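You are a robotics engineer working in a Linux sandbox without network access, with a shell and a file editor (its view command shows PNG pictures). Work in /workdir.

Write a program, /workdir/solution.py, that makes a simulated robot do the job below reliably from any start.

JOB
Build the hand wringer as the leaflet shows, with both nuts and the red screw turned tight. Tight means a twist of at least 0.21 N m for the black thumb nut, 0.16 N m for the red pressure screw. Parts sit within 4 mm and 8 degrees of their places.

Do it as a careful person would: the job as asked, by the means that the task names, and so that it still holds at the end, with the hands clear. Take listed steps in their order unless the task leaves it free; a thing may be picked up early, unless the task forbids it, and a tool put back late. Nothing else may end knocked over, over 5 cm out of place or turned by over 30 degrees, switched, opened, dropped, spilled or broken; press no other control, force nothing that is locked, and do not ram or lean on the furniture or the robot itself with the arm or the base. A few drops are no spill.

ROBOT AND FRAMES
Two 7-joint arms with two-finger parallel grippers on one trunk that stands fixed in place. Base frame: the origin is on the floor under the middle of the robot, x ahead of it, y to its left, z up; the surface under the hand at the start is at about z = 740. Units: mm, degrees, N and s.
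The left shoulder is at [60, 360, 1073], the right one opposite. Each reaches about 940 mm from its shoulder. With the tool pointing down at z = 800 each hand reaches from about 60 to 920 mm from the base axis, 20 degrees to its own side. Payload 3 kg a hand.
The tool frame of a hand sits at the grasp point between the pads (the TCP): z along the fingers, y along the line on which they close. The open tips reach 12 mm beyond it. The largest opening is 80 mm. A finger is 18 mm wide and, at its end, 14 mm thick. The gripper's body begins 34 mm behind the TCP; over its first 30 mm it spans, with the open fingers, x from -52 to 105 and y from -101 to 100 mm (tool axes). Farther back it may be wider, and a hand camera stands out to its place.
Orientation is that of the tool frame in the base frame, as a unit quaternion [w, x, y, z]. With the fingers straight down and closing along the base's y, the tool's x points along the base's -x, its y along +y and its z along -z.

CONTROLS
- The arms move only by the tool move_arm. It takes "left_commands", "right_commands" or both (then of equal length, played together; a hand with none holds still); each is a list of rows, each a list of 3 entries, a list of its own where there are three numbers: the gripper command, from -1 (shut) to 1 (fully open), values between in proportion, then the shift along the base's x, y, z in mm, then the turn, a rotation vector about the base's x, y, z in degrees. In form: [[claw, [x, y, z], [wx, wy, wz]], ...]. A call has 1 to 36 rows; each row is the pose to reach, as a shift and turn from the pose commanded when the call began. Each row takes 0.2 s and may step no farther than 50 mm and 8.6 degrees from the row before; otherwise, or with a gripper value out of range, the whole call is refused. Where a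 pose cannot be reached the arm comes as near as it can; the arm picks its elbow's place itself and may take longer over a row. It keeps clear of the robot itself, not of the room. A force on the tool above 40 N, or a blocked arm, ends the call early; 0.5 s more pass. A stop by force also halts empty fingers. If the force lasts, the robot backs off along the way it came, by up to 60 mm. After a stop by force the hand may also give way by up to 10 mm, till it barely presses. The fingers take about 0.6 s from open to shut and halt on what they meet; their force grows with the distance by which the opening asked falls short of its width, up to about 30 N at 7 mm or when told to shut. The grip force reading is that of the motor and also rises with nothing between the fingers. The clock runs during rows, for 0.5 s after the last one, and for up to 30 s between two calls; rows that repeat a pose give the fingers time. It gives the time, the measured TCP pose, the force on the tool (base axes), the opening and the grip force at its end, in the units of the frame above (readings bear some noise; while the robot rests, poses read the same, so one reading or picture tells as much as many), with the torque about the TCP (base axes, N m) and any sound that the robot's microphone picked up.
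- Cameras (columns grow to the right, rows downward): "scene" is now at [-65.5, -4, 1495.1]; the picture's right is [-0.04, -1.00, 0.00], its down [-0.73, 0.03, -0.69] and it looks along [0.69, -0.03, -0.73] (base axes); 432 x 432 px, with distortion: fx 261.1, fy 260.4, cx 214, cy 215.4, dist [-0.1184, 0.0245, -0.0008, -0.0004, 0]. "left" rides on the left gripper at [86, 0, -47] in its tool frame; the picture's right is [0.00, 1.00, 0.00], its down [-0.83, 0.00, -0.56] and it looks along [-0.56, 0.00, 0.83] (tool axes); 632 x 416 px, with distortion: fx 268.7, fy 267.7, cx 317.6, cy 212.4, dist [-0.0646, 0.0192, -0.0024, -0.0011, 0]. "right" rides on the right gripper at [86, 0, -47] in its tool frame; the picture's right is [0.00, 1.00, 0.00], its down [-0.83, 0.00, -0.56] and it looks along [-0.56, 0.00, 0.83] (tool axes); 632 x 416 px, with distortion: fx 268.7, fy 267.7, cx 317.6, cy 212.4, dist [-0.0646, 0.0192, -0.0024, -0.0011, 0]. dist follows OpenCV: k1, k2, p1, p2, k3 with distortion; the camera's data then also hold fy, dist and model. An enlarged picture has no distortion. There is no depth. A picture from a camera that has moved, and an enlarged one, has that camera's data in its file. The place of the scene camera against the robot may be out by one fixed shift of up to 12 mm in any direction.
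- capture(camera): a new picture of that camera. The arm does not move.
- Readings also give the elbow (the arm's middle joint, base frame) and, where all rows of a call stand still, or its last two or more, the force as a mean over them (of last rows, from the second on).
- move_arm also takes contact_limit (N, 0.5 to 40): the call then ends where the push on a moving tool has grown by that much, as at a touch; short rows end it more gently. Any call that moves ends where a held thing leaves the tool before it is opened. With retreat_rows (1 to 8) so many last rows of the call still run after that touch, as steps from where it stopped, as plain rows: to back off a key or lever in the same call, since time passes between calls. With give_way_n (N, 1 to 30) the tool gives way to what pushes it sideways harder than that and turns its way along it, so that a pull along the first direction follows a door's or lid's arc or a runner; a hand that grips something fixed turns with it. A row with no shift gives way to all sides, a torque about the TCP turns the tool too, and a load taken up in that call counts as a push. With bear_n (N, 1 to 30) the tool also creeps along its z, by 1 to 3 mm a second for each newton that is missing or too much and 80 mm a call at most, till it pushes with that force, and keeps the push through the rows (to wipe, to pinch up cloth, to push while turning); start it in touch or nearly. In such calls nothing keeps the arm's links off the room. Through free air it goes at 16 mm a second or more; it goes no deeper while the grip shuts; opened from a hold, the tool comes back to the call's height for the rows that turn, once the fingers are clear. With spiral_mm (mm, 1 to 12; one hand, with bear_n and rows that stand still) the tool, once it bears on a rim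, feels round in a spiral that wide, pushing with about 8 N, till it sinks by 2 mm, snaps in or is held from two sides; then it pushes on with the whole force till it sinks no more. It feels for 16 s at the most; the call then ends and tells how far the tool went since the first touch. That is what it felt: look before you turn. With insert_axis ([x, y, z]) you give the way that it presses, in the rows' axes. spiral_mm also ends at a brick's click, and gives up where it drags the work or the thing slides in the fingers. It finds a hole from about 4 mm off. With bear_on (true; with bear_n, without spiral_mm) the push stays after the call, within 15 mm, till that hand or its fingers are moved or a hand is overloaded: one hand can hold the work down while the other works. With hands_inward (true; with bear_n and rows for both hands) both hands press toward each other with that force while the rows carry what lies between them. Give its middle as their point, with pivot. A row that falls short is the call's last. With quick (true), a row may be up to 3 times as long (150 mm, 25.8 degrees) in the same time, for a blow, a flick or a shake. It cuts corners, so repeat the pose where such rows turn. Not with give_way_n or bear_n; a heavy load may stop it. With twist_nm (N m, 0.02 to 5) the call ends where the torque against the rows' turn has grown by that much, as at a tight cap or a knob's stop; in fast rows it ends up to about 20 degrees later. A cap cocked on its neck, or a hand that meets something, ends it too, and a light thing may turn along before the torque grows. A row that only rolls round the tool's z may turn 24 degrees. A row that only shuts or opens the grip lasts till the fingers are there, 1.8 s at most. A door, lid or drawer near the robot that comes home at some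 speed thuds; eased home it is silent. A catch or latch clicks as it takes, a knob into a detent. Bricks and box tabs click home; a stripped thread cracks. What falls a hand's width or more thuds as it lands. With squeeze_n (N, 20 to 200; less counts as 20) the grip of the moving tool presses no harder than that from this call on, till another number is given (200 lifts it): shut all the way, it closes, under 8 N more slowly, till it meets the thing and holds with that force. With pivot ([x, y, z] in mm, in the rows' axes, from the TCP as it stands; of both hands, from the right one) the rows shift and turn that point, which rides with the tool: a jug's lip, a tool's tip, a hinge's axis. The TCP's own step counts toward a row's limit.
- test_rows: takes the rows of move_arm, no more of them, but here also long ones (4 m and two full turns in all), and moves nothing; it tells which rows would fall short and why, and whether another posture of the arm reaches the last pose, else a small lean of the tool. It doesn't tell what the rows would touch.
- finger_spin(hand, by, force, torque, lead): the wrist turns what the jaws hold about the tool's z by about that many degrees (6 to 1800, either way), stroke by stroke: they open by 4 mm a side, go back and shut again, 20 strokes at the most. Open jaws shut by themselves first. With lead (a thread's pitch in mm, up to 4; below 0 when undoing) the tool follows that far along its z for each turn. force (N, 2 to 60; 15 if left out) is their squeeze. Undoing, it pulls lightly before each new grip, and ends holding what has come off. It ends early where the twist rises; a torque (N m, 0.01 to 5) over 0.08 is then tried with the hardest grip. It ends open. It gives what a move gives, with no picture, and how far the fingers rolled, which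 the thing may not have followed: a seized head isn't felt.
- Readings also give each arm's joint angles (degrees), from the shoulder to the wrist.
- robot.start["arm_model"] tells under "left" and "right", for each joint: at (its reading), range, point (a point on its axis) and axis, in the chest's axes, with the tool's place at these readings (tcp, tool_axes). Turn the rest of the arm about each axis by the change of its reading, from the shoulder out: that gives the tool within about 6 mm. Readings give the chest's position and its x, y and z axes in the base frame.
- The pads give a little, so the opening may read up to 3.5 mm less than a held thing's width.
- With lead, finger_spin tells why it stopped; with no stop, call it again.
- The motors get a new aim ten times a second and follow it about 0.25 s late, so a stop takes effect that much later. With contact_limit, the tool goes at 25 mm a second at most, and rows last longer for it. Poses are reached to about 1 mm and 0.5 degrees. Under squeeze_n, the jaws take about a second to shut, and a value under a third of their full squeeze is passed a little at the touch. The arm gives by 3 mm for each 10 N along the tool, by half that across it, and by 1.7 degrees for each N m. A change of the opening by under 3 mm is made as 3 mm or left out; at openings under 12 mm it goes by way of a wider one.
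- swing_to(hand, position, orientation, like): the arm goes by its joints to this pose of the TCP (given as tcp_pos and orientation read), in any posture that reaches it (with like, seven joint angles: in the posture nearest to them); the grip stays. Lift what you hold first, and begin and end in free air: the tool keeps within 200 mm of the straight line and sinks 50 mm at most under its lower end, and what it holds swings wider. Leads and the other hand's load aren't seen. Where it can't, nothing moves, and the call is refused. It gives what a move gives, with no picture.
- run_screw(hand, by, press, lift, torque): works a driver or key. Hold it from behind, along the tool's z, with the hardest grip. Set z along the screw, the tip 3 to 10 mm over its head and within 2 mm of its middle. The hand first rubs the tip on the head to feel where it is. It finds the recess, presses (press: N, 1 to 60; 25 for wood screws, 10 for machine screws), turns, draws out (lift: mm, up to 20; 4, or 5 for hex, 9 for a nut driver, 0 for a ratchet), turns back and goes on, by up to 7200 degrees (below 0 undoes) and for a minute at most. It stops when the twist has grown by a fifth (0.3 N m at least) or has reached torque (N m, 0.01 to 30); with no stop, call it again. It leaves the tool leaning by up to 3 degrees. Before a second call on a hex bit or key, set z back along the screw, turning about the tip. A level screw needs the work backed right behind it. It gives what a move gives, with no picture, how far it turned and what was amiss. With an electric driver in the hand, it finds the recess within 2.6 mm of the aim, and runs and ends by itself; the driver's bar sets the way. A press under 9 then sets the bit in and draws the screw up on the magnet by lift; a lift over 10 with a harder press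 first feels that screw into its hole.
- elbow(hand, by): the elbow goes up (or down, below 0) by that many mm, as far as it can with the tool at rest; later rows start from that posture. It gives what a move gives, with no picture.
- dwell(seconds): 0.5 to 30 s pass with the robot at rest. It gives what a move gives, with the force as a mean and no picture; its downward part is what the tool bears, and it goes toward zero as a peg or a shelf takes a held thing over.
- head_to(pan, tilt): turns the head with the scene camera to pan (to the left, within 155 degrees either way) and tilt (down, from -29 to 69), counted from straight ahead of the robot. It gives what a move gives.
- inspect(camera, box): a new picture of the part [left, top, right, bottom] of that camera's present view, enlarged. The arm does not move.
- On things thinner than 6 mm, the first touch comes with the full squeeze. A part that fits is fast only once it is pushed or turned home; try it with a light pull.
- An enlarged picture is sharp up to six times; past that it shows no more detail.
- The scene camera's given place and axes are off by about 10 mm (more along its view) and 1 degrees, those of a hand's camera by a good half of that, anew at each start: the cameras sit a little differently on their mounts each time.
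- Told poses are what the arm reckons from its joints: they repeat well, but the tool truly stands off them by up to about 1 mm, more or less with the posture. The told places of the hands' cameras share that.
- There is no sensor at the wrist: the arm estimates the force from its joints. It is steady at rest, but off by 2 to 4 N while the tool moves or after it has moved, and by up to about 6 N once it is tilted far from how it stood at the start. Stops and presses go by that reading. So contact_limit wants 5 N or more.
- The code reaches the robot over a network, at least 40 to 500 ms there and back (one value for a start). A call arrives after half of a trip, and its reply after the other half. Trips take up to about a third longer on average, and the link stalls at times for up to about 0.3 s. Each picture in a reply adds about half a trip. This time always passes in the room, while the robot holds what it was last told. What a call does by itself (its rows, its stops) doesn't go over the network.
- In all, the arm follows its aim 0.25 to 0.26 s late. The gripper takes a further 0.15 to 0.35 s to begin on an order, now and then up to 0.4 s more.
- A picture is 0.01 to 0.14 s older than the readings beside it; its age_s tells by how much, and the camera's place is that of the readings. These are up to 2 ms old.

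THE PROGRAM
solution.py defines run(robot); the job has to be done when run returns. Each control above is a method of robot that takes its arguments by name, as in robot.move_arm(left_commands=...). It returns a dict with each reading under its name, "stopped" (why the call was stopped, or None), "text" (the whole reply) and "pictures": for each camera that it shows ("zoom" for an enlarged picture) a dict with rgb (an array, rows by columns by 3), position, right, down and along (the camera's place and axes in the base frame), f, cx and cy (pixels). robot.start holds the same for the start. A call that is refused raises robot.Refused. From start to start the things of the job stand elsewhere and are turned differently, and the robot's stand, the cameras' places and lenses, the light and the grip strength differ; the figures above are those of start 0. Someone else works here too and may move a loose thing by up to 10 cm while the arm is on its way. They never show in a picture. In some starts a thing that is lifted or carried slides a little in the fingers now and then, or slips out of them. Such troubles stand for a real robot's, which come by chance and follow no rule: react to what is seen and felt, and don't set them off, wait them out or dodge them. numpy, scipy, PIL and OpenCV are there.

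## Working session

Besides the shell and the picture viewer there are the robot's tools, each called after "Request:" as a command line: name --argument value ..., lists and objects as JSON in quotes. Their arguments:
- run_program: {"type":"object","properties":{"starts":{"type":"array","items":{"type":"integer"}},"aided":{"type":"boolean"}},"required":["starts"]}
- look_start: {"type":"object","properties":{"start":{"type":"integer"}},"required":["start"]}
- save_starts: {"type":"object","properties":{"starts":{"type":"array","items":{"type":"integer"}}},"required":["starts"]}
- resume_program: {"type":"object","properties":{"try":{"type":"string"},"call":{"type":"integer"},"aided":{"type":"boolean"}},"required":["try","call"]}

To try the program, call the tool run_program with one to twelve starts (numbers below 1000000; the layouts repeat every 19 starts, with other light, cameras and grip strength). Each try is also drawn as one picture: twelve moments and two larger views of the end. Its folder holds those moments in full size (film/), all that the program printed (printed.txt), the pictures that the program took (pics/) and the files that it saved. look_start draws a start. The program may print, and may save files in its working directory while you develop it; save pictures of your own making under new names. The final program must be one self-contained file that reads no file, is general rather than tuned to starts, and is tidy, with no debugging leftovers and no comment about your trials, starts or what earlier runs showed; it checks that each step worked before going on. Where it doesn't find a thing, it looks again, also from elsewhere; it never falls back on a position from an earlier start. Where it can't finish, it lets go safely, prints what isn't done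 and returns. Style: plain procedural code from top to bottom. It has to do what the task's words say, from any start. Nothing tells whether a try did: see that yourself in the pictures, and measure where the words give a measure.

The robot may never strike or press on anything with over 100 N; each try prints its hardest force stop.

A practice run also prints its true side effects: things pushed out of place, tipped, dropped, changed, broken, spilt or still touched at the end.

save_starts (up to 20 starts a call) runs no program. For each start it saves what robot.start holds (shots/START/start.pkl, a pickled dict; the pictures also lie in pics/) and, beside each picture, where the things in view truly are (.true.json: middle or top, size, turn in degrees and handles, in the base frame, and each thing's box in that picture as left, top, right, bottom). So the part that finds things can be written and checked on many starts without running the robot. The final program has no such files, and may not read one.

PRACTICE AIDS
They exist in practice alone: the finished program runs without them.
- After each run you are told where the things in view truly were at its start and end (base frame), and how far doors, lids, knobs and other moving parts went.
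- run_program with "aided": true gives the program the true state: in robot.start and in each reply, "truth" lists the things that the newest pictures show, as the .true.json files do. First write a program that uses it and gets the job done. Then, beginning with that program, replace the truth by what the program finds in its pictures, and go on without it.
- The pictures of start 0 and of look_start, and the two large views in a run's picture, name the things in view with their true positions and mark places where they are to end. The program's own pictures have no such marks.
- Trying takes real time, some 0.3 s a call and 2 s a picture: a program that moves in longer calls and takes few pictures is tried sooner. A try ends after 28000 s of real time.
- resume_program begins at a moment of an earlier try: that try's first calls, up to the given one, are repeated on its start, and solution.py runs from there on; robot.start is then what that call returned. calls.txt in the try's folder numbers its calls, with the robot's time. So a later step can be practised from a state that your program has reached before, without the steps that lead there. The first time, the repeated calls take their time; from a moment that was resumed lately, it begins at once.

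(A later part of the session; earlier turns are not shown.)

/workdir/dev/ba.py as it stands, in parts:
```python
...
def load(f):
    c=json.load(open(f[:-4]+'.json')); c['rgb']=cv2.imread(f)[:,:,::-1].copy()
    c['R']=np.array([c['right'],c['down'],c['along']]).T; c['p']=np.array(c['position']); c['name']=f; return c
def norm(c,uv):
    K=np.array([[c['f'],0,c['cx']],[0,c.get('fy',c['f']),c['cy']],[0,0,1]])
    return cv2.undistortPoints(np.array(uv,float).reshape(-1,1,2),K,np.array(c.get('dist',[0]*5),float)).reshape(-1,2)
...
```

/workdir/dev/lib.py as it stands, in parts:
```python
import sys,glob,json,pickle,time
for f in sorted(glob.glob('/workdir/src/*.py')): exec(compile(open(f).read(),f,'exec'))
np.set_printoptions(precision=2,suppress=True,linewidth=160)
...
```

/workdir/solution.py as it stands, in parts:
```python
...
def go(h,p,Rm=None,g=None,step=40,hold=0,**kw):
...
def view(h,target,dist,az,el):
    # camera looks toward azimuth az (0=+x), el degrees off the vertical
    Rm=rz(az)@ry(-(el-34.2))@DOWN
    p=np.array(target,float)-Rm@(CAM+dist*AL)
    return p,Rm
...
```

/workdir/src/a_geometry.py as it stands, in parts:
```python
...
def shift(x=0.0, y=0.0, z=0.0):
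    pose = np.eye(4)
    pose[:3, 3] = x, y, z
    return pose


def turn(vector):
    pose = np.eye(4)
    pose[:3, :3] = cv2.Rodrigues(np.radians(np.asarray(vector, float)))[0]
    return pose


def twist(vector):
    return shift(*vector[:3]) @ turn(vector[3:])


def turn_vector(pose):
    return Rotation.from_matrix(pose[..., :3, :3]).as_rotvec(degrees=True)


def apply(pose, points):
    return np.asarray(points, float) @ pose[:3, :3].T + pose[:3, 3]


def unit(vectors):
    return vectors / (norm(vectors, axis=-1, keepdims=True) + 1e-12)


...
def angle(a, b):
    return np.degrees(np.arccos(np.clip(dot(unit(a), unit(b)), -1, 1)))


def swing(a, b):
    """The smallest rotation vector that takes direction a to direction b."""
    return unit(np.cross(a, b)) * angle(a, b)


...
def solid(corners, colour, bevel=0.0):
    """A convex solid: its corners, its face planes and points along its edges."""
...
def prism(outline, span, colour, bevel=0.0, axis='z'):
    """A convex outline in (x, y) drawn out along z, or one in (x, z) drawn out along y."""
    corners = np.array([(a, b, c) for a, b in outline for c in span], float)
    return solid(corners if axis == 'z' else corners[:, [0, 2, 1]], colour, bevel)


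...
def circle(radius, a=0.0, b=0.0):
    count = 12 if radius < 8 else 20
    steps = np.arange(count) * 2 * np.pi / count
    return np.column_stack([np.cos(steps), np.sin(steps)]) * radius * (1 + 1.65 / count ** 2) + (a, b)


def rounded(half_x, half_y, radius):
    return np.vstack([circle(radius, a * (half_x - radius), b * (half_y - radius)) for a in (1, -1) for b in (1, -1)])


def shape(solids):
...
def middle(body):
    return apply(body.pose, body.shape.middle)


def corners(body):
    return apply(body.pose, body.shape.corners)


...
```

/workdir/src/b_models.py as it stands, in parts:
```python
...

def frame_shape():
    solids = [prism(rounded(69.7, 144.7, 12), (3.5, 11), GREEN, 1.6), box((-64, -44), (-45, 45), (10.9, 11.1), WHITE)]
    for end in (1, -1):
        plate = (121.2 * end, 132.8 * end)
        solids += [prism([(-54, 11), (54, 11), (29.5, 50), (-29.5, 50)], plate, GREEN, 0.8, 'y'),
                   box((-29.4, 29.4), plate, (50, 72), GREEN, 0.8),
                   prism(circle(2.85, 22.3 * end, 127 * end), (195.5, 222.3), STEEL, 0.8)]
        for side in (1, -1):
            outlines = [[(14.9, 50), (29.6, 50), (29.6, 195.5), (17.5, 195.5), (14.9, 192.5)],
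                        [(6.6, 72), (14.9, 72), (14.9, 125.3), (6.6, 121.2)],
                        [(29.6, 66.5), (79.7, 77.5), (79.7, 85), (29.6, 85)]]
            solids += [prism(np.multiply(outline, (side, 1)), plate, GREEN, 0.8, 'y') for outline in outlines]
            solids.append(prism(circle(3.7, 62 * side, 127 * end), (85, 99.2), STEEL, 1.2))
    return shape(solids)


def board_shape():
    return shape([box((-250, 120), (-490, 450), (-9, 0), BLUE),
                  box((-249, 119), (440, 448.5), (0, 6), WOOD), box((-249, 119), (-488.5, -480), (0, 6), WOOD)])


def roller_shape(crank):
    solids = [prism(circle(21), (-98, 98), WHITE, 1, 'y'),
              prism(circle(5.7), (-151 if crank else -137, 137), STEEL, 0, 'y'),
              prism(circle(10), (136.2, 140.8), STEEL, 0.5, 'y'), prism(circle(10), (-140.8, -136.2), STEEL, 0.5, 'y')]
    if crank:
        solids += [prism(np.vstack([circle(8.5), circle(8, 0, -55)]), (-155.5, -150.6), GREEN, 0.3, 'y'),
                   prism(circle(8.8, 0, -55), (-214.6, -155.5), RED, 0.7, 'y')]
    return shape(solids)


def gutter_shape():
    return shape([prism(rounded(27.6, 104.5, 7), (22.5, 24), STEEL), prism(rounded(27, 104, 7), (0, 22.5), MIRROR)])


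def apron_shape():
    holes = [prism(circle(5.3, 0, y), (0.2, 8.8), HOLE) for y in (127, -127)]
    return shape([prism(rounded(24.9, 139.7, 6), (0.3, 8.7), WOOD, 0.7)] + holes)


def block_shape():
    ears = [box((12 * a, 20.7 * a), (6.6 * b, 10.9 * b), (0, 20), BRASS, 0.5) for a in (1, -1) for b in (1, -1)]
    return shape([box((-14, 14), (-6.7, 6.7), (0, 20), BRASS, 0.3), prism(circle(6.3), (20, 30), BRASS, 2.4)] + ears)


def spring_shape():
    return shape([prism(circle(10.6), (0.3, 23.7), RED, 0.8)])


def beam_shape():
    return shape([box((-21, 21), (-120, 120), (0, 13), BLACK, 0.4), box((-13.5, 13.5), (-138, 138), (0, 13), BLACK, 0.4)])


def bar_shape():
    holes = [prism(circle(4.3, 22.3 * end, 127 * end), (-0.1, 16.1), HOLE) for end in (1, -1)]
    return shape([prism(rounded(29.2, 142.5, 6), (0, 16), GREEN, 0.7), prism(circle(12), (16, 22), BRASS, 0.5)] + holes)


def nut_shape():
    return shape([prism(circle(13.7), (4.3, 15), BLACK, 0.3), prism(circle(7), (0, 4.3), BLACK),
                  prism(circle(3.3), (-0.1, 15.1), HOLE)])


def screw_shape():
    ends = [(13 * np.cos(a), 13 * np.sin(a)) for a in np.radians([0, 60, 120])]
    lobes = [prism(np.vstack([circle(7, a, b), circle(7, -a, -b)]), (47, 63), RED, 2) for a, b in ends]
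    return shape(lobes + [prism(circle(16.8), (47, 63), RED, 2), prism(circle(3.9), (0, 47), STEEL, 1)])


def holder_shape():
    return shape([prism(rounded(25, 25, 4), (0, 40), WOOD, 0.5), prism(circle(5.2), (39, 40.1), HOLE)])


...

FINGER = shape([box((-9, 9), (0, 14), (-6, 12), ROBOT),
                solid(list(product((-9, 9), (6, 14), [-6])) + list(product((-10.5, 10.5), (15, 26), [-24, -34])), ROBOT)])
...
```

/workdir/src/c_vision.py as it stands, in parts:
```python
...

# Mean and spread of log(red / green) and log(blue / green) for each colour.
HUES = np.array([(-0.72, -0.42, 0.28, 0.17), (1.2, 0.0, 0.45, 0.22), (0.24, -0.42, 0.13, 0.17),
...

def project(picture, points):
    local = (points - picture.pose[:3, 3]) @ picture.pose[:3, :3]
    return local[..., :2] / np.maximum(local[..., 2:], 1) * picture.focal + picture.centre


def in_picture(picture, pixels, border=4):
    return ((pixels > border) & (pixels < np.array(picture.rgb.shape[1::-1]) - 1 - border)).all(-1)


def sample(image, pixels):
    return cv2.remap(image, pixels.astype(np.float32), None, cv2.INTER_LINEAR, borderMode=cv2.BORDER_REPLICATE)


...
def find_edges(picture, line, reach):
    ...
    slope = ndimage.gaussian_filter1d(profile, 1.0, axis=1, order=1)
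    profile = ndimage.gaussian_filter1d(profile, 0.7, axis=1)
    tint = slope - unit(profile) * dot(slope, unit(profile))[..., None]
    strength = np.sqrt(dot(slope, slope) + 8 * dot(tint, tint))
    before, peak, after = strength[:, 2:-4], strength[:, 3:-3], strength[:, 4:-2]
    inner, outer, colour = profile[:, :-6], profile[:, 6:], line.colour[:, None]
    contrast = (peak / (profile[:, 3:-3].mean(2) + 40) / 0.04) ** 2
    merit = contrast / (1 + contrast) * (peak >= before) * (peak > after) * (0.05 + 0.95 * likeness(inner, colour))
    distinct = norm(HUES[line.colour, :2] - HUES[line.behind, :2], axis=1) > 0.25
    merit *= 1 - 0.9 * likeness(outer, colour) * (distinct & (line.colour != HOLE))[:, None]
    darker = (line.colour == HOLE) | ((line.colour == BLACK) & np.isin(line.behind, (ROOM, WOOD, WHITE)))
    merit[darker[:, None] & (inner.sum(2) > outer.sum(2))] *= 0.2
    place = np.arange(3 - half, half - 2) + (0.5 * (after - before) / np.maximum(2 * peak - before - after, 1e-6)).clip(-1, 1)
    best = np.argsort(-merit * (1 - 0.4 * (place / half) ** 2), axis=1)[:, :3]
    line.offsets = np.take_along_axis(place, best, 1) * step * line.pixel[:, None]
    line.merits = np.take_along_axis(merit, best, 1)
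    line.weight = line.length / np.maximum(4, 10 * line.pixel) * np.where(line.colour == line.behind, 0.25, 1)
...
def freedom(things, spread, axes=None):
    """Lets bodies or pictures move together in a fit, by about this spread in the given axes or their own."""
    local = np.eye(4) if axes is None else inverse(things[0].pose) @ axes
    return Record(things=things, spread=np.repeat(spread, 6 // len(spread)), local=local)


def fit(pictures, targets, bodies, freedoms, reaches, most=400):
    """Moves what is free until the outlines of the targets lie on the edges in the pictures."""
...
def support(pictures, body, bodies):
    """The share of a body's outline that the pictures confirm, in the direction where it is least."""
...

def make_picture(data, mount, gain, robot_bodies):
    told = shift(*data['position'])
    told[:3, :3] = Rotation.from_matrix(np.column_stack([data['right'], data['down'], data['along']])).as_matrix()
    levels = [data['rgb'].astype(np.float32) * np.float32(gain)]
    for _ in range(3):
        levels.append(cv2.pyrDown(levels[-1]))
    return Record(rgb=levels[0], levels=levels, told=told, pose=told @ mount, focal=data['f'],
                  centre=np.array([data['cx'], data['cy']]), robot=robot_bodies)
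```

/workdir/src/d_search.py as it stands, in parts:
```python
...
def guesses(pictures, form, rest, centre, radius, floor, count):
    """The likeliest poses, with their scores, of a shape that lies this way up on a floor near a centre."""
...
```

View /tmp/a.png

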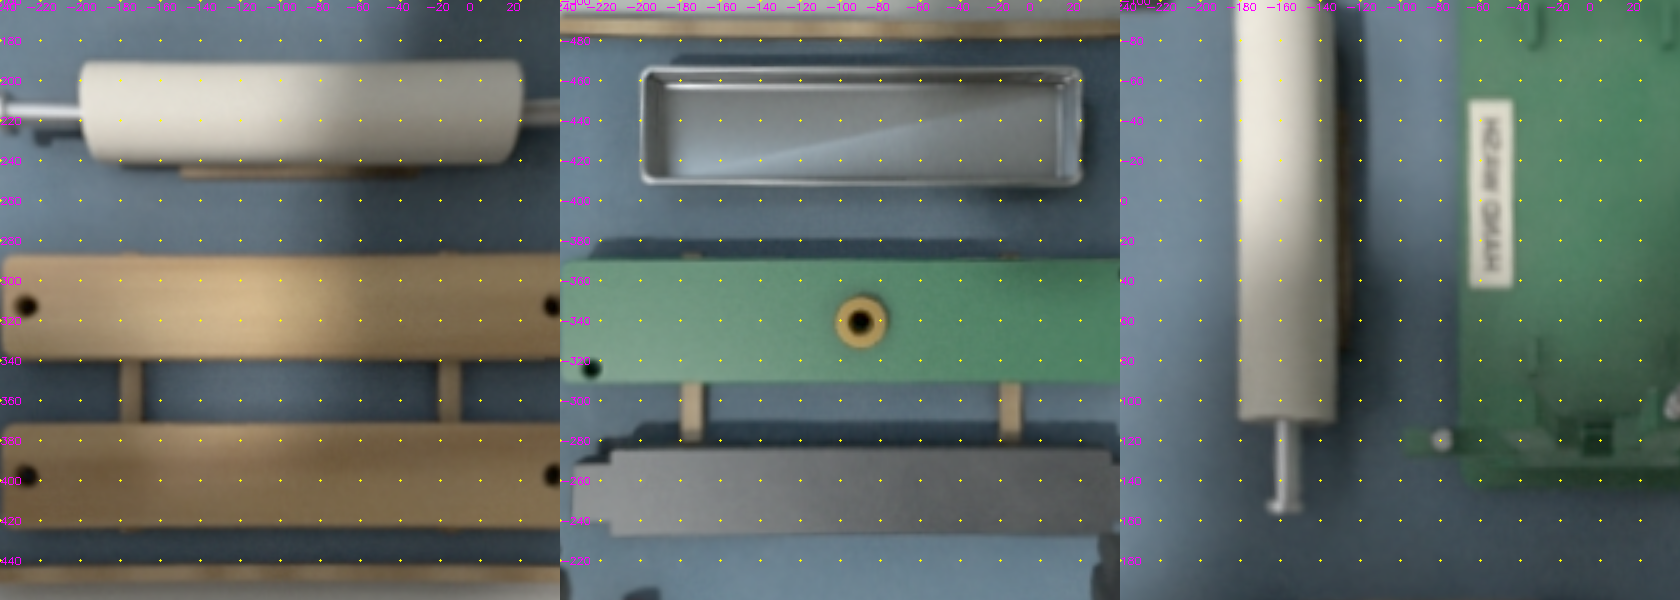

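```bash
cd /workdir && python3 - <<'E'
s=open('src/b_models.py').read()
a=s.index('def board_shape'); b=s.index('def roller_shape')
s=s[:a]+'''def board_shape():
    strips = [((-249, 119), (440, 448.5)), ((-249, 119), (-488.5, -480)), ((-150, -30), (242, 250)),
              ((-133, -125), (-45, 75)), *product([(-180, -170), (-20, -10)], [(285, 427), (-374, -234)])]
    return shape([box((-250, 120), (-490, 450), (-BOARD_HEIGHT, 0), BLUE)] + [box(xs, ys, (0, 6), WOOD) for xs, ys in strips])


'''+s[b:]
s=s.replace("def frame_shape():","BOARD_HEIGHT = 9\n\n\ndef frame_shape():")
s=s.replace("(3.5, 11), GREEN, 1.6), box((-64, -44), (-45, 45), (10.9, 11.1)","(4, 10.6), GREEN, 1.6), box((-64, -44), (-45, 45), (10.5, 10.8)").replace("[(-54, 11), (54, 11)","[(-54, 10.6), (54, 10.6)")
s=s.replace("(79.7, 85), (29.6, 85)","(79.7, 84.6), (29.6, 84.6)").replace("(85, 99.2)","(84.6, 98.6)").replace("(195.5, 222.3)","(195.2, 222)").replace("195.5), (17.5, 195.5), (14.9, 192.5)","195.2), (17.5, 195.2), (14.9, 192.2)")
s=s.replace("rounded(27.6, 104.5, 7)","rounded(27.6, 104.2, 7)").replace("rounded(27, 104, 7)","rounded(27, 103.6, 7)").replace("(0.3, 8.7), WOOD, 0.7","(0.6, 8.6), WOOD, 0.5").replace("(0.2, 8.8)","(0.5, 8.7)")
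a=s.index("FINGER = ")
s=s[:a]+'''def skin(form, spacing):
    """Points spread over the surface of a shape."""
    points = []
    for piece in form.solids:
        spans = zip(piece.corners.min(0), piece.corners.max(0))
        grid = np.array(list(product(*[np.linspace(a, b, int((b - a) / spacing) + 2) for a, b in spans])))
        depth = (grid @ piece.planes[:, :3].T + piece.planes[:, 3]).max(1)
        points += [piece.corners, piece.edges[:, :3], grid[(depth < 0.01) & (depth > -spacing)]]
    points = np.vstack(points)
    return points[np.unique((points / spacing).round(), axis=0, return_index=True)[1]]


FINGER = shape([box((-9, 9), (0, 14), (-6, 12), ROBOT),
                solid([*product((-9, 9), (6, 14), [-6]), *product((-10.5, 10.5), (15, 26), (-24, -34))], ROBOT)])
PALM = shape([solid([*product((-18, 18), (-101, 101), [-34]), *product((-21, 21), (-101, 101), [-100])], ROBOT),
              box((-52, -30), (-16, 16), (-80, -45), ROBOT), box((72, 108), (-17, 17), (-84, -46), ROBOT),
              solid([*product([20], (-8, 8), (-88, -102)), *product([80], (-8, 8), (-62, -76))], ROBOT),
              prism(circle(46), (-265, -100), ROBOT), box((-35, 35), (-90, 90), (-140, -105), ROBOT)])
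# The forearm is drawn from the wrist joint, with x towards the elbow and y towards the robot's middle.
FOREARM = shape([solid([(x, y, z) for x, z in circle(56) for y in (-55, 130)]
                       + [(x, y, z) for x, z in circle(58, 330) for y in (-60, 65)], ROBOT)])
FINGER_SKIN, PALM_SKIN, FOREARM_SKIN = skin(FINGER, 4), skin(PALM, 11), skin(FOREARM, 28)


'''
open('src/b_models.py','w').write(s)
s=open('src/c_vision.py').read()
a=s.index('# Mean and spread'); b=s.index('def project')
s=s[:a]+'''# Mean and spread of log(red / green) and log(blue / green) for each colour, after white balance.
HUES = np.array([(-0.62, -0.25, 0.24, 0.12), (1.05, 0.02, 0.4, 0.14), (0.2, -0.31, 0.07, 0.1), (0.22, -0.7, 0.16, 0.22),
                 (0.0, 0.0, 0.06, 0.05), (-0.055, 0.11, 0.06, 0.06), (-0.05, 0.08, 0.09, 0.08), (-0.27, 0.23, 0.06, 0.06),
                 (0, 0, 9, 9)] + [(-0.02, 0.04, 0.1, 0.1)] * 3)


def hue(rgb):
    logs = np.log(rgb + 8)
    return logs[..., ::2] - logs[..., 1:2]


def likeness(rgb, colour):
    """From 0 to 1: how well pixels match a colour, whatever their brightness."""
    darkness = 8 / (rgb.mean(-1, keepdims=True) + 8)
    wanted = HUES[colour]
    off = (hue(rgb) - wanted[..., :2] * (1 - darkness)) / np.hypot(wanted[..., 2:], 0.2 * darkness)
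    return 1 / (1 + (dot(off, off) / 3) ** 3)


'''+s[b:]
s=s.replace("axis=1) > 0.25","axis=1) > 0.22")
open('src/c_vision.py','w').write(s)
E
cat > src/e_motion.py <<'E'
# ---------------------------------------------------------------- reach and clearance

DOWN = turn(180 * Y)
MARGINS = (1.5, 3, 6, 11, 18)


class Unfinished(Exception):
    """The job cannot go on."""


def posture(arm, tools):
    """For a stack of tool poses, with the elbow up: the forearm's poses and the strain, infinite if out of reach."""
    along = tools[:, :3, 2]
    flange = tools[:, :3, 3] - 207 * along
    forearm = unit(unit(flange - arm.shoulder) - 0.6 * Z)
    for _ in range(5):
        ahead = unit(forearm - along * dot(forearm, along)[:, None])
        wrist = flange - 88 * ahead
        span, line = norm(wrist - arm.shoulder, axis=1), unit(wrist - arm.shoulder)
        bend = np.arccos(np.clip((span ** 2 + 392.8 ** 2 - 326.6 ** 2) / (2 * 392.8 * span), -1, 1)) + np.radians(12.1)
        forearm = np.cos(bend)[:, None] * line - np.sin(bend)[:, None] * unit(Z - line * line[:, 2:])
    hinge = np.cross(ahead, along)
    roll = np.degrees(np.arctan2(-arm.side * dot(tools[:, :3, 0], hinge), -dot(tools[:, :3, 0], ahead)))
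    roll = (roll + 225) % 360 - 225
    lean = angle(hinge, np.cross(Z, line))
    able = (span > 270) & (span < 704) & (angle(forearm, along) > 20) & (lean < 80) & (roll > -200) & (roll < 108)
    poses = np.tile(np.eye(4), (len(tools), 1, 1))
    poses[:, :3] = np.stack([-forearm, -arm.side * hinge, arm.side * np.cross(forearm, hinge), wrist], axis=2)
    return poses, np.where(able, (span - 660).clip(0) / 30 + lean / 60 + np.abs(roll + 45) / 400, np.inf)


def hand_bodies(arm, tool, opening):
    fingers = [Record(shape=FINGER, pose=tool @ turn(a * Z) @ shift(y=opening / 2)) for a in (0, 180)]
    return fingers + [Record(shape=PALM, pose=tool), Record(shape=FOREARM, pose=posture(arm, tool[None])[0][0])]


def known(job, *without):
    return [body for body in job.bodies if body.pose is not None and not any(body is other for other in without)]


def terrain(job, *without):
    """Height maps of the table with all things on it, 1 mm to a cell, widened by each of the margins."""
    origin = job.frame.pose[:2, 3] - (550, 800)
    heights = np.full((1600, 1100), job.frame.pose[2, 3] - BOARD_HEIGHT, np.float32)
    pieces = [apply(body.pose, piece.corners) for body in known(job, *without) for piece in body.shape.solids]
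    for points in sorted(pieces, key=lambda points: points[:, 2].max()):
        footprint = cv2.convexHull((points[:, :2] - origin).round().astype(np.int32))
        cv2.fillConvexPoly(heights, footprint, float(points[:, 2].max()))
    discs = [cv2.getStructuringElement(cv2.MORPH_ELLIPSE, (2 * int(margin) + 1,) * 2) for margin in MARGINS]
    return Record(origin=origin, maps=np.dstack([cv2.dilate(heights, disc) for disc in discs]))


def headroom(land, poses, points):
    """For each pose and each margin: how far the lowest of the points stays above the height map."""
    world = np.float32(poses[:, :3, :3]) @ np.float32(points.T) + np.float32(poses[:, :3, 3:])
    column = (world[:, 0] - land.origin[0] + 0.5).astype(int).clip(0, land.maps.shape[1] - 1)
    row = (world[:, 1] - land.origin[1] + 0.5).astype(int).clip(0, land.maps.shape[0] - 1)
    return (world[:, 2, :, None] - land.maps[row, column]).min(1)


def stance_cost(land, arm, tools, openings=None):
    """How awkward each tool pose is for the arm; infinite if out of reach or in collision. Without openings
    the fingers are left out."""
    forearms, cost = posture(arm, tools)
    tilt = angle(tools[:, :3, 2], -Z)
    cost = np.where(tilt < 72, cost + tilt / 25, np.inf)
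    able = np.flatnonzero(np.isfinite(cost))
    for some in np.array_split(able, len(able) // 300 + 1):
        clear = headroom(land, tools[some], PALM_SKIN)[:, 1:] > MARGINS[1:]
        clear &= headroom(land, forearms[some], FOREARM_SKIN)[:, -1:] > 8
        for side in (0, 180) if openings is not None else ():
            fingers = tools[some] @ turn(side * Z)
            fingers[:, :3, 3] += fingers[:, :3, 1] * openings[some, None] / 2
            clear &= headroom(land, fingers, FINGER_SKIN)[:, :-1] > 1
        cost[some] += np.array([np.inf, 4, 1.5, 0.4, 0])[clear.sum(1)]
    return cost


def between(arm, start, goal, step):
    """Tool poses from start to goal, turning the way round that the wrist allows."""
    ends = []
    for pose in (start, goal):
        lean = swing(-Z, pose[:3, 2])
        yaw = arm.side * turn_vector(turn(-lean) @ pose @ DOWN)[2]
        ends.append(np.r_[pose[:3, 3], lean, arm.side * ((yaw + 245) % 360 - 245)])
    change = ends[1] - ends[0]
    count = int(max(norm(change[:3]) / step, (norm(change[3:6]) + abs(change[6])) / 8)) + 1
    stops = [ends[0] + change * k / count for k in range(1, count + 1)]
    return [shift(*stop[:3]) @ turn(stop[3:6]) @ turn(stop[6] * Z) @ DOWN for stop in stops]


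def route(land, arm, start, goal, load=None):
    """Tool poses up from start, across at the lowest clear height and down to goal; None if there is no way.
    The load is what the hand holds, as points in the tool frame."""
    fingers = [apply(turn(a * Z) @ shift(y=y), FINGER.corners) for a in (0, 180) for y in (10, 40)]
    points = np.vstack([PALM_SKIN, *fingers] + ([] if load is None else [load]))
    step = 45 if load is None else 32
    for height in np.arange(min(start[2, 3], goal[2, 3]), 1200, 12):
        a, b = (shift(z=max(0, height - pose[2, 3])) @ pose for pose in (start, goal))
        across = np.array([a] + between(arm, a, b, 18))
        forearms, strain = posture(arm, across)
        if min(headroom(land, across, points)[:, -1].min(), headroom(land, forearms, FOREARM_SKIN)[:, -1].min()) > 14:
            if np.isfinite(strain[1:]).all():
                legs = [between(arm, c, d, step) for c, d in ((start, a), (a, b), (b, goal)) if not np.allclose(c, d)]
                return sum(legs, []) + [goal]
    return None


# ---------------------------------------------------------------- moving

def order(job, control, **arguments):
    reply = getattr(job.robot, control)(**arguments)
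    job.reading.update(reply)
    return reply


def tool_pose(job, arm):
    pose = shift(*job.reading[arm.name + '_tcp_pos'])
    pose[:3, :3] = Rotation.from_quat(np.roll(job.reading[arm.name + '_orientation'], -1)).as_matrix()
    return pose


def gap(job, arm):
    return job.reading[arm.name + '_opening']


def drive(job, arm, poses, **options):
    """Takes the tool through the poses; tells whether it got through without a stop."""
    for first in range(0, len(poses), 20):
        some = poses[first:first + 20]
        rows = [[float(arm.opening) / 40 - 1, (pose[:3, 3] - arm.aim[:3, 3]).tolist(),
                 turn_vector(pose @ inverse(arm.aim)).tolist()] for pose in some]
        stopped = order(job, 'move_arm', **{arm.name + '_commands': rows}, **options)['stopped']
        reached = tool_pose(job, arm)
        if stopped or norm(reached[:3, 3] - some[-1][:3, 3]) > 8:
            arm.aim = reached
            return False
        arm.aim = some[-1]
    return True


def slide(job, arm, goal, step, **options):
    return drive(job, arm, between(arm, arm.aim, goal, step), **options)


def set_fingers(job, arm, opening):
    arm.opening = min(opening, 80)
    drive(job, arm, [arm.aim])


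def travel(job, arm, goal, held=None, load=None):
    """Takes the tool over everything to a goal in free air, with the other arm out of the way."""
    other = job.arms[arm is job.arms[0]]
    if goal is not arm.park and norm(other.aim[:3, 3] - other.park[:3, 3]) > 30:
        travel(job, other, other.park)
    poses = route(terrain(job, held), arm, arm.aim, goal, load)
    return poses is not None and drive(job, arm, poses)


# ---------------------------------------------------------------- taking pictures

def photograph(job, camera, points, border=15):
    """An enlarged picture of the points with a border (mm) round them; None if they are out of view."""
    lens = camera.lens
    carrier = np.eye(4) if camera.arm is None else tool_pose(job, camera.arm)
    local = apply(inverse(carrier @ camera.place @ camera.mount), points)
    flat = (local[:, :2] / local[:, 2:].clip(40)).clip(-1.4, 1.4)
    square = dot(flat, flat)[:, None]
    pixels = flat * (1 + lens['dist'][0] * square + lens['dist'][1] * square ** 2) * lens['f'] + (lens['cx'], lens['cy'])
    size = np.array(lens['rgb'].shape[1::-1])
    border = border * lens['f'] / local[:, 2:].clip(40)
    low, high = (pixels - border).min(0).clip(0, size), (pixels + border).max(0).clip(0, size)
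    half = size * max(((high - low) / size).max(), 1 / 6) / 2
    centre = ((low + high) / 2).clip(half, size - half)
    window = np.r_[centre - half, centre + half].round().astype(int).tolist()
    data = order(job, 'inspect', camera=camera.name, box=window)['pictures']['zoom']
    robot = [body for arm in job.arms for body in hand_bodies(arm, tool_pose(job, arm), gap(job, arm))]
    return make_picture(data, camera.mount, camera.gain, robot)


def viewpoint(arm, target, distance, heading, slant):
    """The tool pose that points the hand camera at a target, along a heading and so far off the vertical."""
    place = arm.camera.place
    pose = turn(heading * Z) @ turn((angle(place[:3, 2], Z) - slant) * Y) @ DOWN
    return shift(*(target - apply(pose @ place, distance * Z))) @ pose


def balance_white(job, camera, pictures):
    """Sets the camera's gains so that the board shows its known blue."""
    spots = apply(job.frame.pose, list(product(range(-110, 111, 8), range(-430, 431, 8), [0])))
    spots = [(picture, project(picture, spots)) for picture in pictures]
    hues = np.vstack([hue(sample(picture.rgb, at[None])[0][in_picture(picture, at)]) for picture, at in spots])
    wanted = found = 0.9 * HUES[BLUE, :2]
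    for width in (0.12, 0.1, 0.06, 0.04, 0.03):
        found = np.average(hues, axis=0, weights=np.exp(-dot(hues - found, hues - found) / width ** 2) + 1e-12)
    gain = np.float32(np.insert(np.exp((wanted - found) / 0.9), 1, 1))
    camera.gain = camera.gain * gain
    for picture in pictures:
        for level in picture.levels:
            level *= gain


E
python3 - <<'E'
s=open('/workdir/src/c_vision.py').read()
a=s.index('def make_picture')
s=s[:a]+'''def camera_pose(data):
    pose = shift(*data['position'])
    pose[:3, :3] = Rotation.from_matrix(np.column_stack([data['right'], data['down'], data['along']])).as_matrix()
    return pose


def make_picture(data, mount, gain, robot):
    levels = [data['rgb'].astype(np.float32) * np.float32(gain)]
    for _ in range(3):
        levels.append(cv2.pyrDown(levels[-1]))
    return Record(rgb=levels[0], levels=levels, told=camera_pose(data), pose=camera_pose(data) @ mount,
                  focal=data['f'], centre=np.array([data['cx'], data['cy']]), robot=robot)


'''
open('/workdir/src/c_vision.py','w').write(s)
E
cat > src/f_parts.py <<'E'
# ---------------------------------------------------------------- how each part lies, is held and goes in

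UPRIGHT, HALF_TURN = np.eye(4), turn(180 * Z)
ALL_ROUND = [turn(a * Z) for a in range(0, 360, 15)]


def grips(bases, width, tilts, depths, cost=0.0):
    """Ways to hold a part. Each base is a tool pose in the part's frame, which is then tilted about the line
    on which the fingers close and drawn back by a depth; the first depth is the best."""
    return [Record(pose=base @ turn(tilt * Y) @ shift(z=-depth), width=width, opening=width + 2 * play,
                   cost=cost + abs(depth - depths[0]) / 3 + norm(base[:2, 3]) / 15 + (play < 5))
            for base, tilt, depth, play in product(bases, tilts, depths, (7, 4))]


def across(height, places=(0, 15, -15, 30, -30), rolls=(0,)):
    """Bases for holding a long part from above, the fingers closing across it."""
    return [shift(0, y, height) @ turn(roll * Y) @ turn(yaw * Z) @ DOWN for y, roll, yaw in product(places, rolls, (90, -90))]


def kit():
    """The parts in the leaflet's order. rests: the ways up that a part can lie. alike: turns that leave it as it is.
    seats: its places in the frame. turns: how else it may sit there. stages: heights over the seat at which it is
    lined up. drop: how far above the seat it is let go. release: how much the fingers then open."""
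    flat = dict(rests=[UPRIGHT], alike=[UPRIGHT], turns=[UPRIGHT, HALF_TURN], axis=None, drop=0, release=12)
    round_ = dict(flat, rests=[UPRIGHT, turn(90 * Y)], alike=ALL_ROUND, turns=ALL_ROUND, axis=Z)
    steep = [*range(-50, 51, 10), -65, 65, -80, 80, -90, 90]
    slight = (0, 12, -12)
    return [
        Record(name='drip gutter', shape=gutter_shape(), seats=[shift(z=11)], stages=[16], **flat,
               grips=grips(across(24), 56, slight, (-4, 0))),
        Record(name='crank roller', shape=roller_shape(True), seats=[shift(z=78)], stages=[135],
               **dict(flat, rests=[turn(78 * Y), turn(-78 * Y)], turns=[turn(a * Y) for a in range(-80, 81, 10)]),
               grips=grips(across(0, (0, -15, -30), [0, 5, -5, *range(-102, 103, 12)]), 42, [0], (3,))),
        Record(name='apron board', shape=apron_shape(), seats=[shift(62, 0, 85), shift(-62, 0, 85)], stages=[21],
               **dict(flat, release=5), grips=grips(across(9), 49.7, slight, (2.5, 5))),
        Record(name='plain roller', shape=roller_shape(False), seats=[shift(z=120)], stages=[93], **dict(flat, axis=Y),
               grips=grips(across(0, rolls=(0, 10, -10, 20, -20)), 42, slight, (3,))),
        Record(name='bearing block', shape=block_shape(), seats=[shift(0, y, 125.5) for y in (-127, 127)],
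               stages=[104, 74], **dict(flat, rests=[UPRIGHT, turn(90 * X), turn(90 * Y), turn(140 * X), turn(180 * X)],
                                        alike=[UPRIGHT, HALF_TURN], drop=22),
               grips=grips([shift(z=15) @ DOWN], 13.4, (0, 7.5, -7.5), (7,))
               + grips([shift(z=11) @ turn(90 * Z) @ DOWN], 41.6, range(-180, 180, 15), (5, 8), 2)),
        Record(name='red spring', shape=spring_shape(), seats=[shift(0, y, 145.5) for y in (-127, 127)],
               stages=[58, 14], **dict(round_, turns=[UPRIGHT, HALF_TURN], drop=2,
                                       alike=ALL_ROUND + [pose @ shift(z=24) @ turn(180 * Y) for pose in ALL_ROUND]),
               grips=grips([shift(z=15) @ DOWN], 21.5, (0, 8, -8, 14, -14), (8,))
               + grips([shift(z=13) @ DOWN], 21.5, steep, (5, 8), 1)),
        Record(name='pressure beam', shape=beam_shape(), seats=[shift(z=169.5)], stages=[60, 31], **flat,
               grips=grips(across(13), 42, slight, (-2, 1))),
        Record(name='top bar', shape=bar_shape(), seats=[shift(z=196)], stages=[32], **flat,
               grips=grips(across(16), 59, slight, (-4, -1))),
        Record(name='thumb nut', shape=nut_shape(), seats=[shift(22.3 * end, 127 * end, 212) for end in (1, -1)],
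               stages=[15], **dict(round_, drop=5),
               grips=grips([shift(z=9.5) @ DOWN], 27.5, steep, (5, 8))),
        Record(name='pressure screw', shape=screw_shape(), seats=[shift(z=183.5)], stages=[40],
               **dict(round_, rests=[turn(a * Y) for a in (0, 72, 90, 135, 180)], drop=8),
               grips=grips([shift(z=55) @ DOWN], 39, range(-135, 136, 15), (3, 7)))]


E
cat > src/g_survey.py <<'E'
# ---------------------------------------------------------------- getting to know the table

def set_up(robot):
    job = Record(robot=robot, reading=dict(robot.start), arms=[], done=[])
    pictures = robot.start['pictures']
    job.scene = Record(name='scene', arm=None, lens=pictures['scene'], place=None, mount=np.eye(4), gain=(0.98, 1, 1.1))
    for name, side in (('left', 1), ('right', -1)):
        arm = Record(name=name, side=side, shoulder=np.array([60, 360 * side, 1073]), opening=80,
                     park=shift(400, 480 * side, 1100) @ turn(-60 * side * Z) @ DOWN)
        arm.aim = tool_pose(job, arm)
        arm.camera = Record(name=name, arm=arm, lens=pictures[name], mount=np.eye(4), gain=job.scene.gain,
                            place=inverse(arm.aim) @ camera_pose(pictures[name]))
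        job.arms.append(arm)
    job.frame, job.board = Record(shape=frame_shape(), pose=None), Record(shape=board_shape(), pose=None)
    job.holder = Record(name='screw holder', shape=holder_shape(), rests=[UPRIGHT], axis=None, pose=None, seat=None)
    job.parts = [Record(**vars(kind), pose=None, seat=None) for kind in kit() for _ in kind.seats]
    job.bodies = [job.frame, job.board, job.holder] + job.parts
    return job


def turn_head(job, pan, tilt):
    order(job, 'head_to', pan=float(pan), tilt=float(tilt))
    job.scene.place = camera_pose(order(job, 'capture', camera='scene')['pictures']['scene'])


def find_frame(job):
    """Finds the frame roughly with the scene camera and turns the head to it."""
    frame, floor = job.frame, 740 + BOARD_HEIGHT
    for pan in (0, 30, -30):
        turn_head(job, pan, 47)
        centre = apply(turn(pan * Z), (590, 0, floor))
        picture = photograph(job, job.scene, centre[None], 420)
        best = 0.4, None
        for _, pose in guesses([picture], shape(frame.shape.solids[:2]), UPRIGHT, centre, 300, floor + 4, 3):
            frame.pose = pose
            fit([picture], [frame], [], [freedom([frame], (15, 15, 10, 1, 1, 3))], (14, 9, 5, 3))
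            score = support([picture], frame, [])
            if score > best[0]:
                best = score, frame.pose
        frame.pose = best[1]
        if frame.pose is not None:
            balance_white(job, job.scene, [picture])
            label = frame.shape.solids[1].corners * (1, 0.8, 1) * 0.5 + frame.shape.solids[1].corners.mean(0) * 0.5
            frame.pose = max((frame.pose, frame.pose @ HALF_TURN),
                             key=lambda pose: sample(picture.rgb, project(picture, apply(pose, label))[None])[..., 0].sum())
            frame.pose = job.board.pose = shift(*frame.pose[:2, 3], floor) @ turn(turn_vector(frame.pose)[2] * Z)
            return
    raise Unfinished('the frame was not found')


def survey_side(job, arm):
    """Pictures of the arm's half of the board and of the frame, from several sides."""
    side, pictures = arm.side, []
    half = apply(job.frame.pose, job.board.shape.middle) + 340 * side * Y
    top = apply(job.frame.pose, (-40, 0, 90))
    for target, distance, heading, slant in ((half, 400, 0, 28), (half, 400, -90, 15), (half, 380, -170, 20),
                                             (top, 380, -150, 35), (top, 360, -70, 45), (top, 380, 15, 30)):
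        if travel(job, arm, viewpoint(arm, target, distance, heading * side, slant)):
            pictures.append(photograph(job, arm.camera, target[None], 260 if target is half else 170))
    if len(pictures) < 4:
        raise Unfinished('the table could not be looked over')
    return pictures


def calibrate(job, views):
    """Finds the frame exactly, and how each camera truly sits on its mount."""
    frame, board = job.frame, job.board
    for arm, pictures in zip(job.arms, views):
        balance_white(job, arm.camera, pictures)
        fit(pictures, [frame], [frame, board], [freedom([frame, board], (15, 15, 1, 0.05, 0.05, 2)), freedom(pictures, (8, 0.7))],
            (30, 18, 10, 6, 3))
    everything = sum(views, [])
    fit(everything, [frame, board], [frame, board], [freedom([frame, board], (5, 5, 1, 0.05, 0.05, 1))]
        + [freedom(pictures, (4, 0.4)) for pictures in views] + [freedom([p], (0.4, 0.06)) for p in everything], (3, 2, 1.5))
    for arm, pictures in zip(job.arms, views):
        errors = np.array([inverse(picture.told) @ picture.pose for picture in pictures])
        arm.camera.mount = twist(np.r_[errors[:, :3, 3].mean(0), turn_vector(errors).mean(0)])


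def calibrate_scene(job):
    pictures = [photograph(job, job.scene, corners(body), 40) for body in (job.frame, job.board)]
    fit(pictures, [job.frame], known(job), [freedom(pictures, (10, 1))], (40, 25, 14, 8))
    fit(pictures, [job.frame, job.board], known(job), [freedom(pictures, (10, 1))], (8, 5, 3, 2))
    job.scene.mount = inverse(pictures[0].told) @ pictures[0].pose


E
cat > dev/hook.py <<'E'

# ---- development hooks (not part of the final program)
import pickle as _pk, time as _time, traceback as _tb, io as _io
np.set_printoptions(precision=2,suppress=True,linewidth=200)
_J={}
def log(*a):
    with open(_J.get('logfile','log.txt'),'a') as f: print('%6.1f #%d'%(_J.get('t',0),_J.get('n',0)),*a,file=f)
def vec(T): return None if T is None else np.r_[T[:3,3],turn_vector(T)].round(2)
class _Rec:
    def __init__(s,r):
        s.r=r; s.start=r.start; s.Refused=r.Refused; s.f=None
        if not hasattr(r,'replaying'): s.f=open('rec.pkl','wb'); s.dump('start',{},r.start)
    def dump(s,n,k,r):
        if s.f is None: return
        r=dict(r); r['pictures']={c:dict(p,rgb=cv2.imencode('.png',p['rgb'],[cv2.IMWRITE_PNG_COMPRESSION,1])[1] if n=='start' else None) for c,p in r.get('pictures',{}).items()}
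        _pk.dump((n,k,r),s.f); s.f.flush()
    def __getattr__(s,n):
        def f(**k):
            r=getattr(s.r,n)(**k); s.dump(n,k,r); _J['n']=_J.get('n',0)+1; _J['t']=r.get('time_s',_J.get('t',0))
            if 'truth' in r: _J['truth']=r['truth']
            if n in('move_arm','finger_spin'):
                h=k.get('hand') or ('left' if 'left_commands' in k else 'right')
                if r['stopped'] or n=='finger_spin' or norm(r[h+'_contact_force'])>9: log('   ',n,h,r[h+'_tcp_pos'],'F',r[h+'_contact_force'],'o',r[h+'_opening'],r.get('fingers rolled',''),(r['stopped'] or '')[:150])
            return r
        return f
def _wrap(name,after):
    if name not in globals(): return
    g=globals()[name]
    def f(*a,**k):
        t=_time.process_time(); r=g(*a,**k); _J['dt']=round(_time.process_time()-t,1); after(r,*a,**k); return r
    globals()[name]=f
def rel(T): return None if T is None else vec(inverse(_J['job'].frame.pose)@T).round(1)
_wrap('set_up',lambda r,*a:_J.update(job=r))
_wrap('find_frame',lambda r,job:log('frame',vec(job.frame.pose),job.scene.gain,_J['dt']))
_wrap('calibrate',lambda r,job,v:log('calibrated',vec(job.frame.pose),*[(vec(a.camera.mount),a.camera.gain) for a in job.arms],_J['dt']))
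_wrap('calibrate_scene',lambda r,job:log('scene',vec(job.scene.mount),_J['dt']))
_wrap('travel',lambda r,job,arm,goal,*a,**k:r or log('TRAVEL FAILED',arm.name,vec(goal),vec(arm.aim)))
#MORE
_run=run
def run(robot):
    try: _run(_Rec(robot))
    except EOFError: raise
    except Exception: log(_tb.format_exc()); print(_tb.format_exc()[-600:])
    log('end cpu',_time.process_time())
E
cat > dev/mk.py <<'E'
import glob,sys,os
s=''.join(open(f).read() for f in sorted(glob.glob('/workdir/src/*.py')))
for f in sys.argv[1:]:
    if f!='clean': s+=open(f).read()
if 'clean' not in sys.argv:
    s+=open('/workdir/dev/hook.py').read().replace('#MORE',open('/workdir/dev/hook2.py').read() if os.path.exists('/workdir/dev/hook2.py') else '')
open('/workdir/solution.py','w').write(s.rstrip()+'\n'); compile(s,'s','exec'); print(len(s.split('\n')),'lines')
E
cat > dev/e7.py <<'E'
def run(robot):
    job=set_up(robot)
    for arm in job.arms: slide(job,arm,arm.park,45)
    find_frame(job)
    job.leaflet=Record(shape=shape([box((170,500),(-800,800),(0,260),ROOM)]),pose=job.frame.pose); job.bodies.append(job.leaflet)
    views=[survey_side(job,arm) for arm in job.arms]
    calibrate(job,views)
    arm=job.arms[1]
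    for y in (-220,-400):
        travel(job,arm,viewpoint(arm,apply(job.frame.pose,(230,y,120)),400,0,55)); photograph(job,arm.camera,apply(job.frame.pose,[(230,y,120)]),400)
    travel(job,arm,arm.park)
    calibrate_scene(job)
E
python3 dev/mk.py dev/e7.py && time python3 -c "
import solution as s, pickle,time
class R: start=pickle.load(open('shots/0/start.pkl','rb'))
t=time.time(); j=s.set_up(R); print(time.time()-t,[len(x) for x in (s.FINGER_SKIN,s.PALM_SKIN,s.FOREARM_SKIN)],[(p.name,len(p.grips)) for p in j.parts])
j.frame.pose=j.board.pose=s.shift(665,50,749); t=time.time(); L=s.terrain(j); print(time.time()-t)
for a in j.arms: print(s.posture(a,a.aim[None]), len(s.route(L,a,a.aim,a.park)))
"
```

```text
914 lines
0.12102103233337402 [262, 1560, 386] [('drip gutter', 120), ('crank roller', 252), ('apron board', 120), ('apron board', 120), ('plain roller', 300), ('bearing block', 102), ('bearing block', 102), ('red spring', 78), ('red spring', 78), ('pressure beam', 120), ('top bar', 120), ('thumb nut', 68), ('thumb nut', 68), ('pressure screw', 76)]
0.20520591735839844
(array([[[  -0.91,   -0.21,    0.36,  544.84],
        [   0.19,   -0.98,   -0.08,  256.48],
        [   0.37,   -0.  ,    0.93, 1316.7 ],
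        [   0.  ,    0.  ,    0.  ,    1.  ]]]), array([0.14])) 9
(array([[[  -0.9 ,   -0.06,   -0.44,  498.35],
        [  -0.05,    1.  ,   -0.03, -334.68],
        [   0.44,    0.  ,   -0.9 , 1298.6 ],
        [   0.  ,    0.  ,    0.  ,    1.  ]]]), array([0.12])) 9
real	0m0.755s
user	0m0.849s
sys	0m0.088s
```

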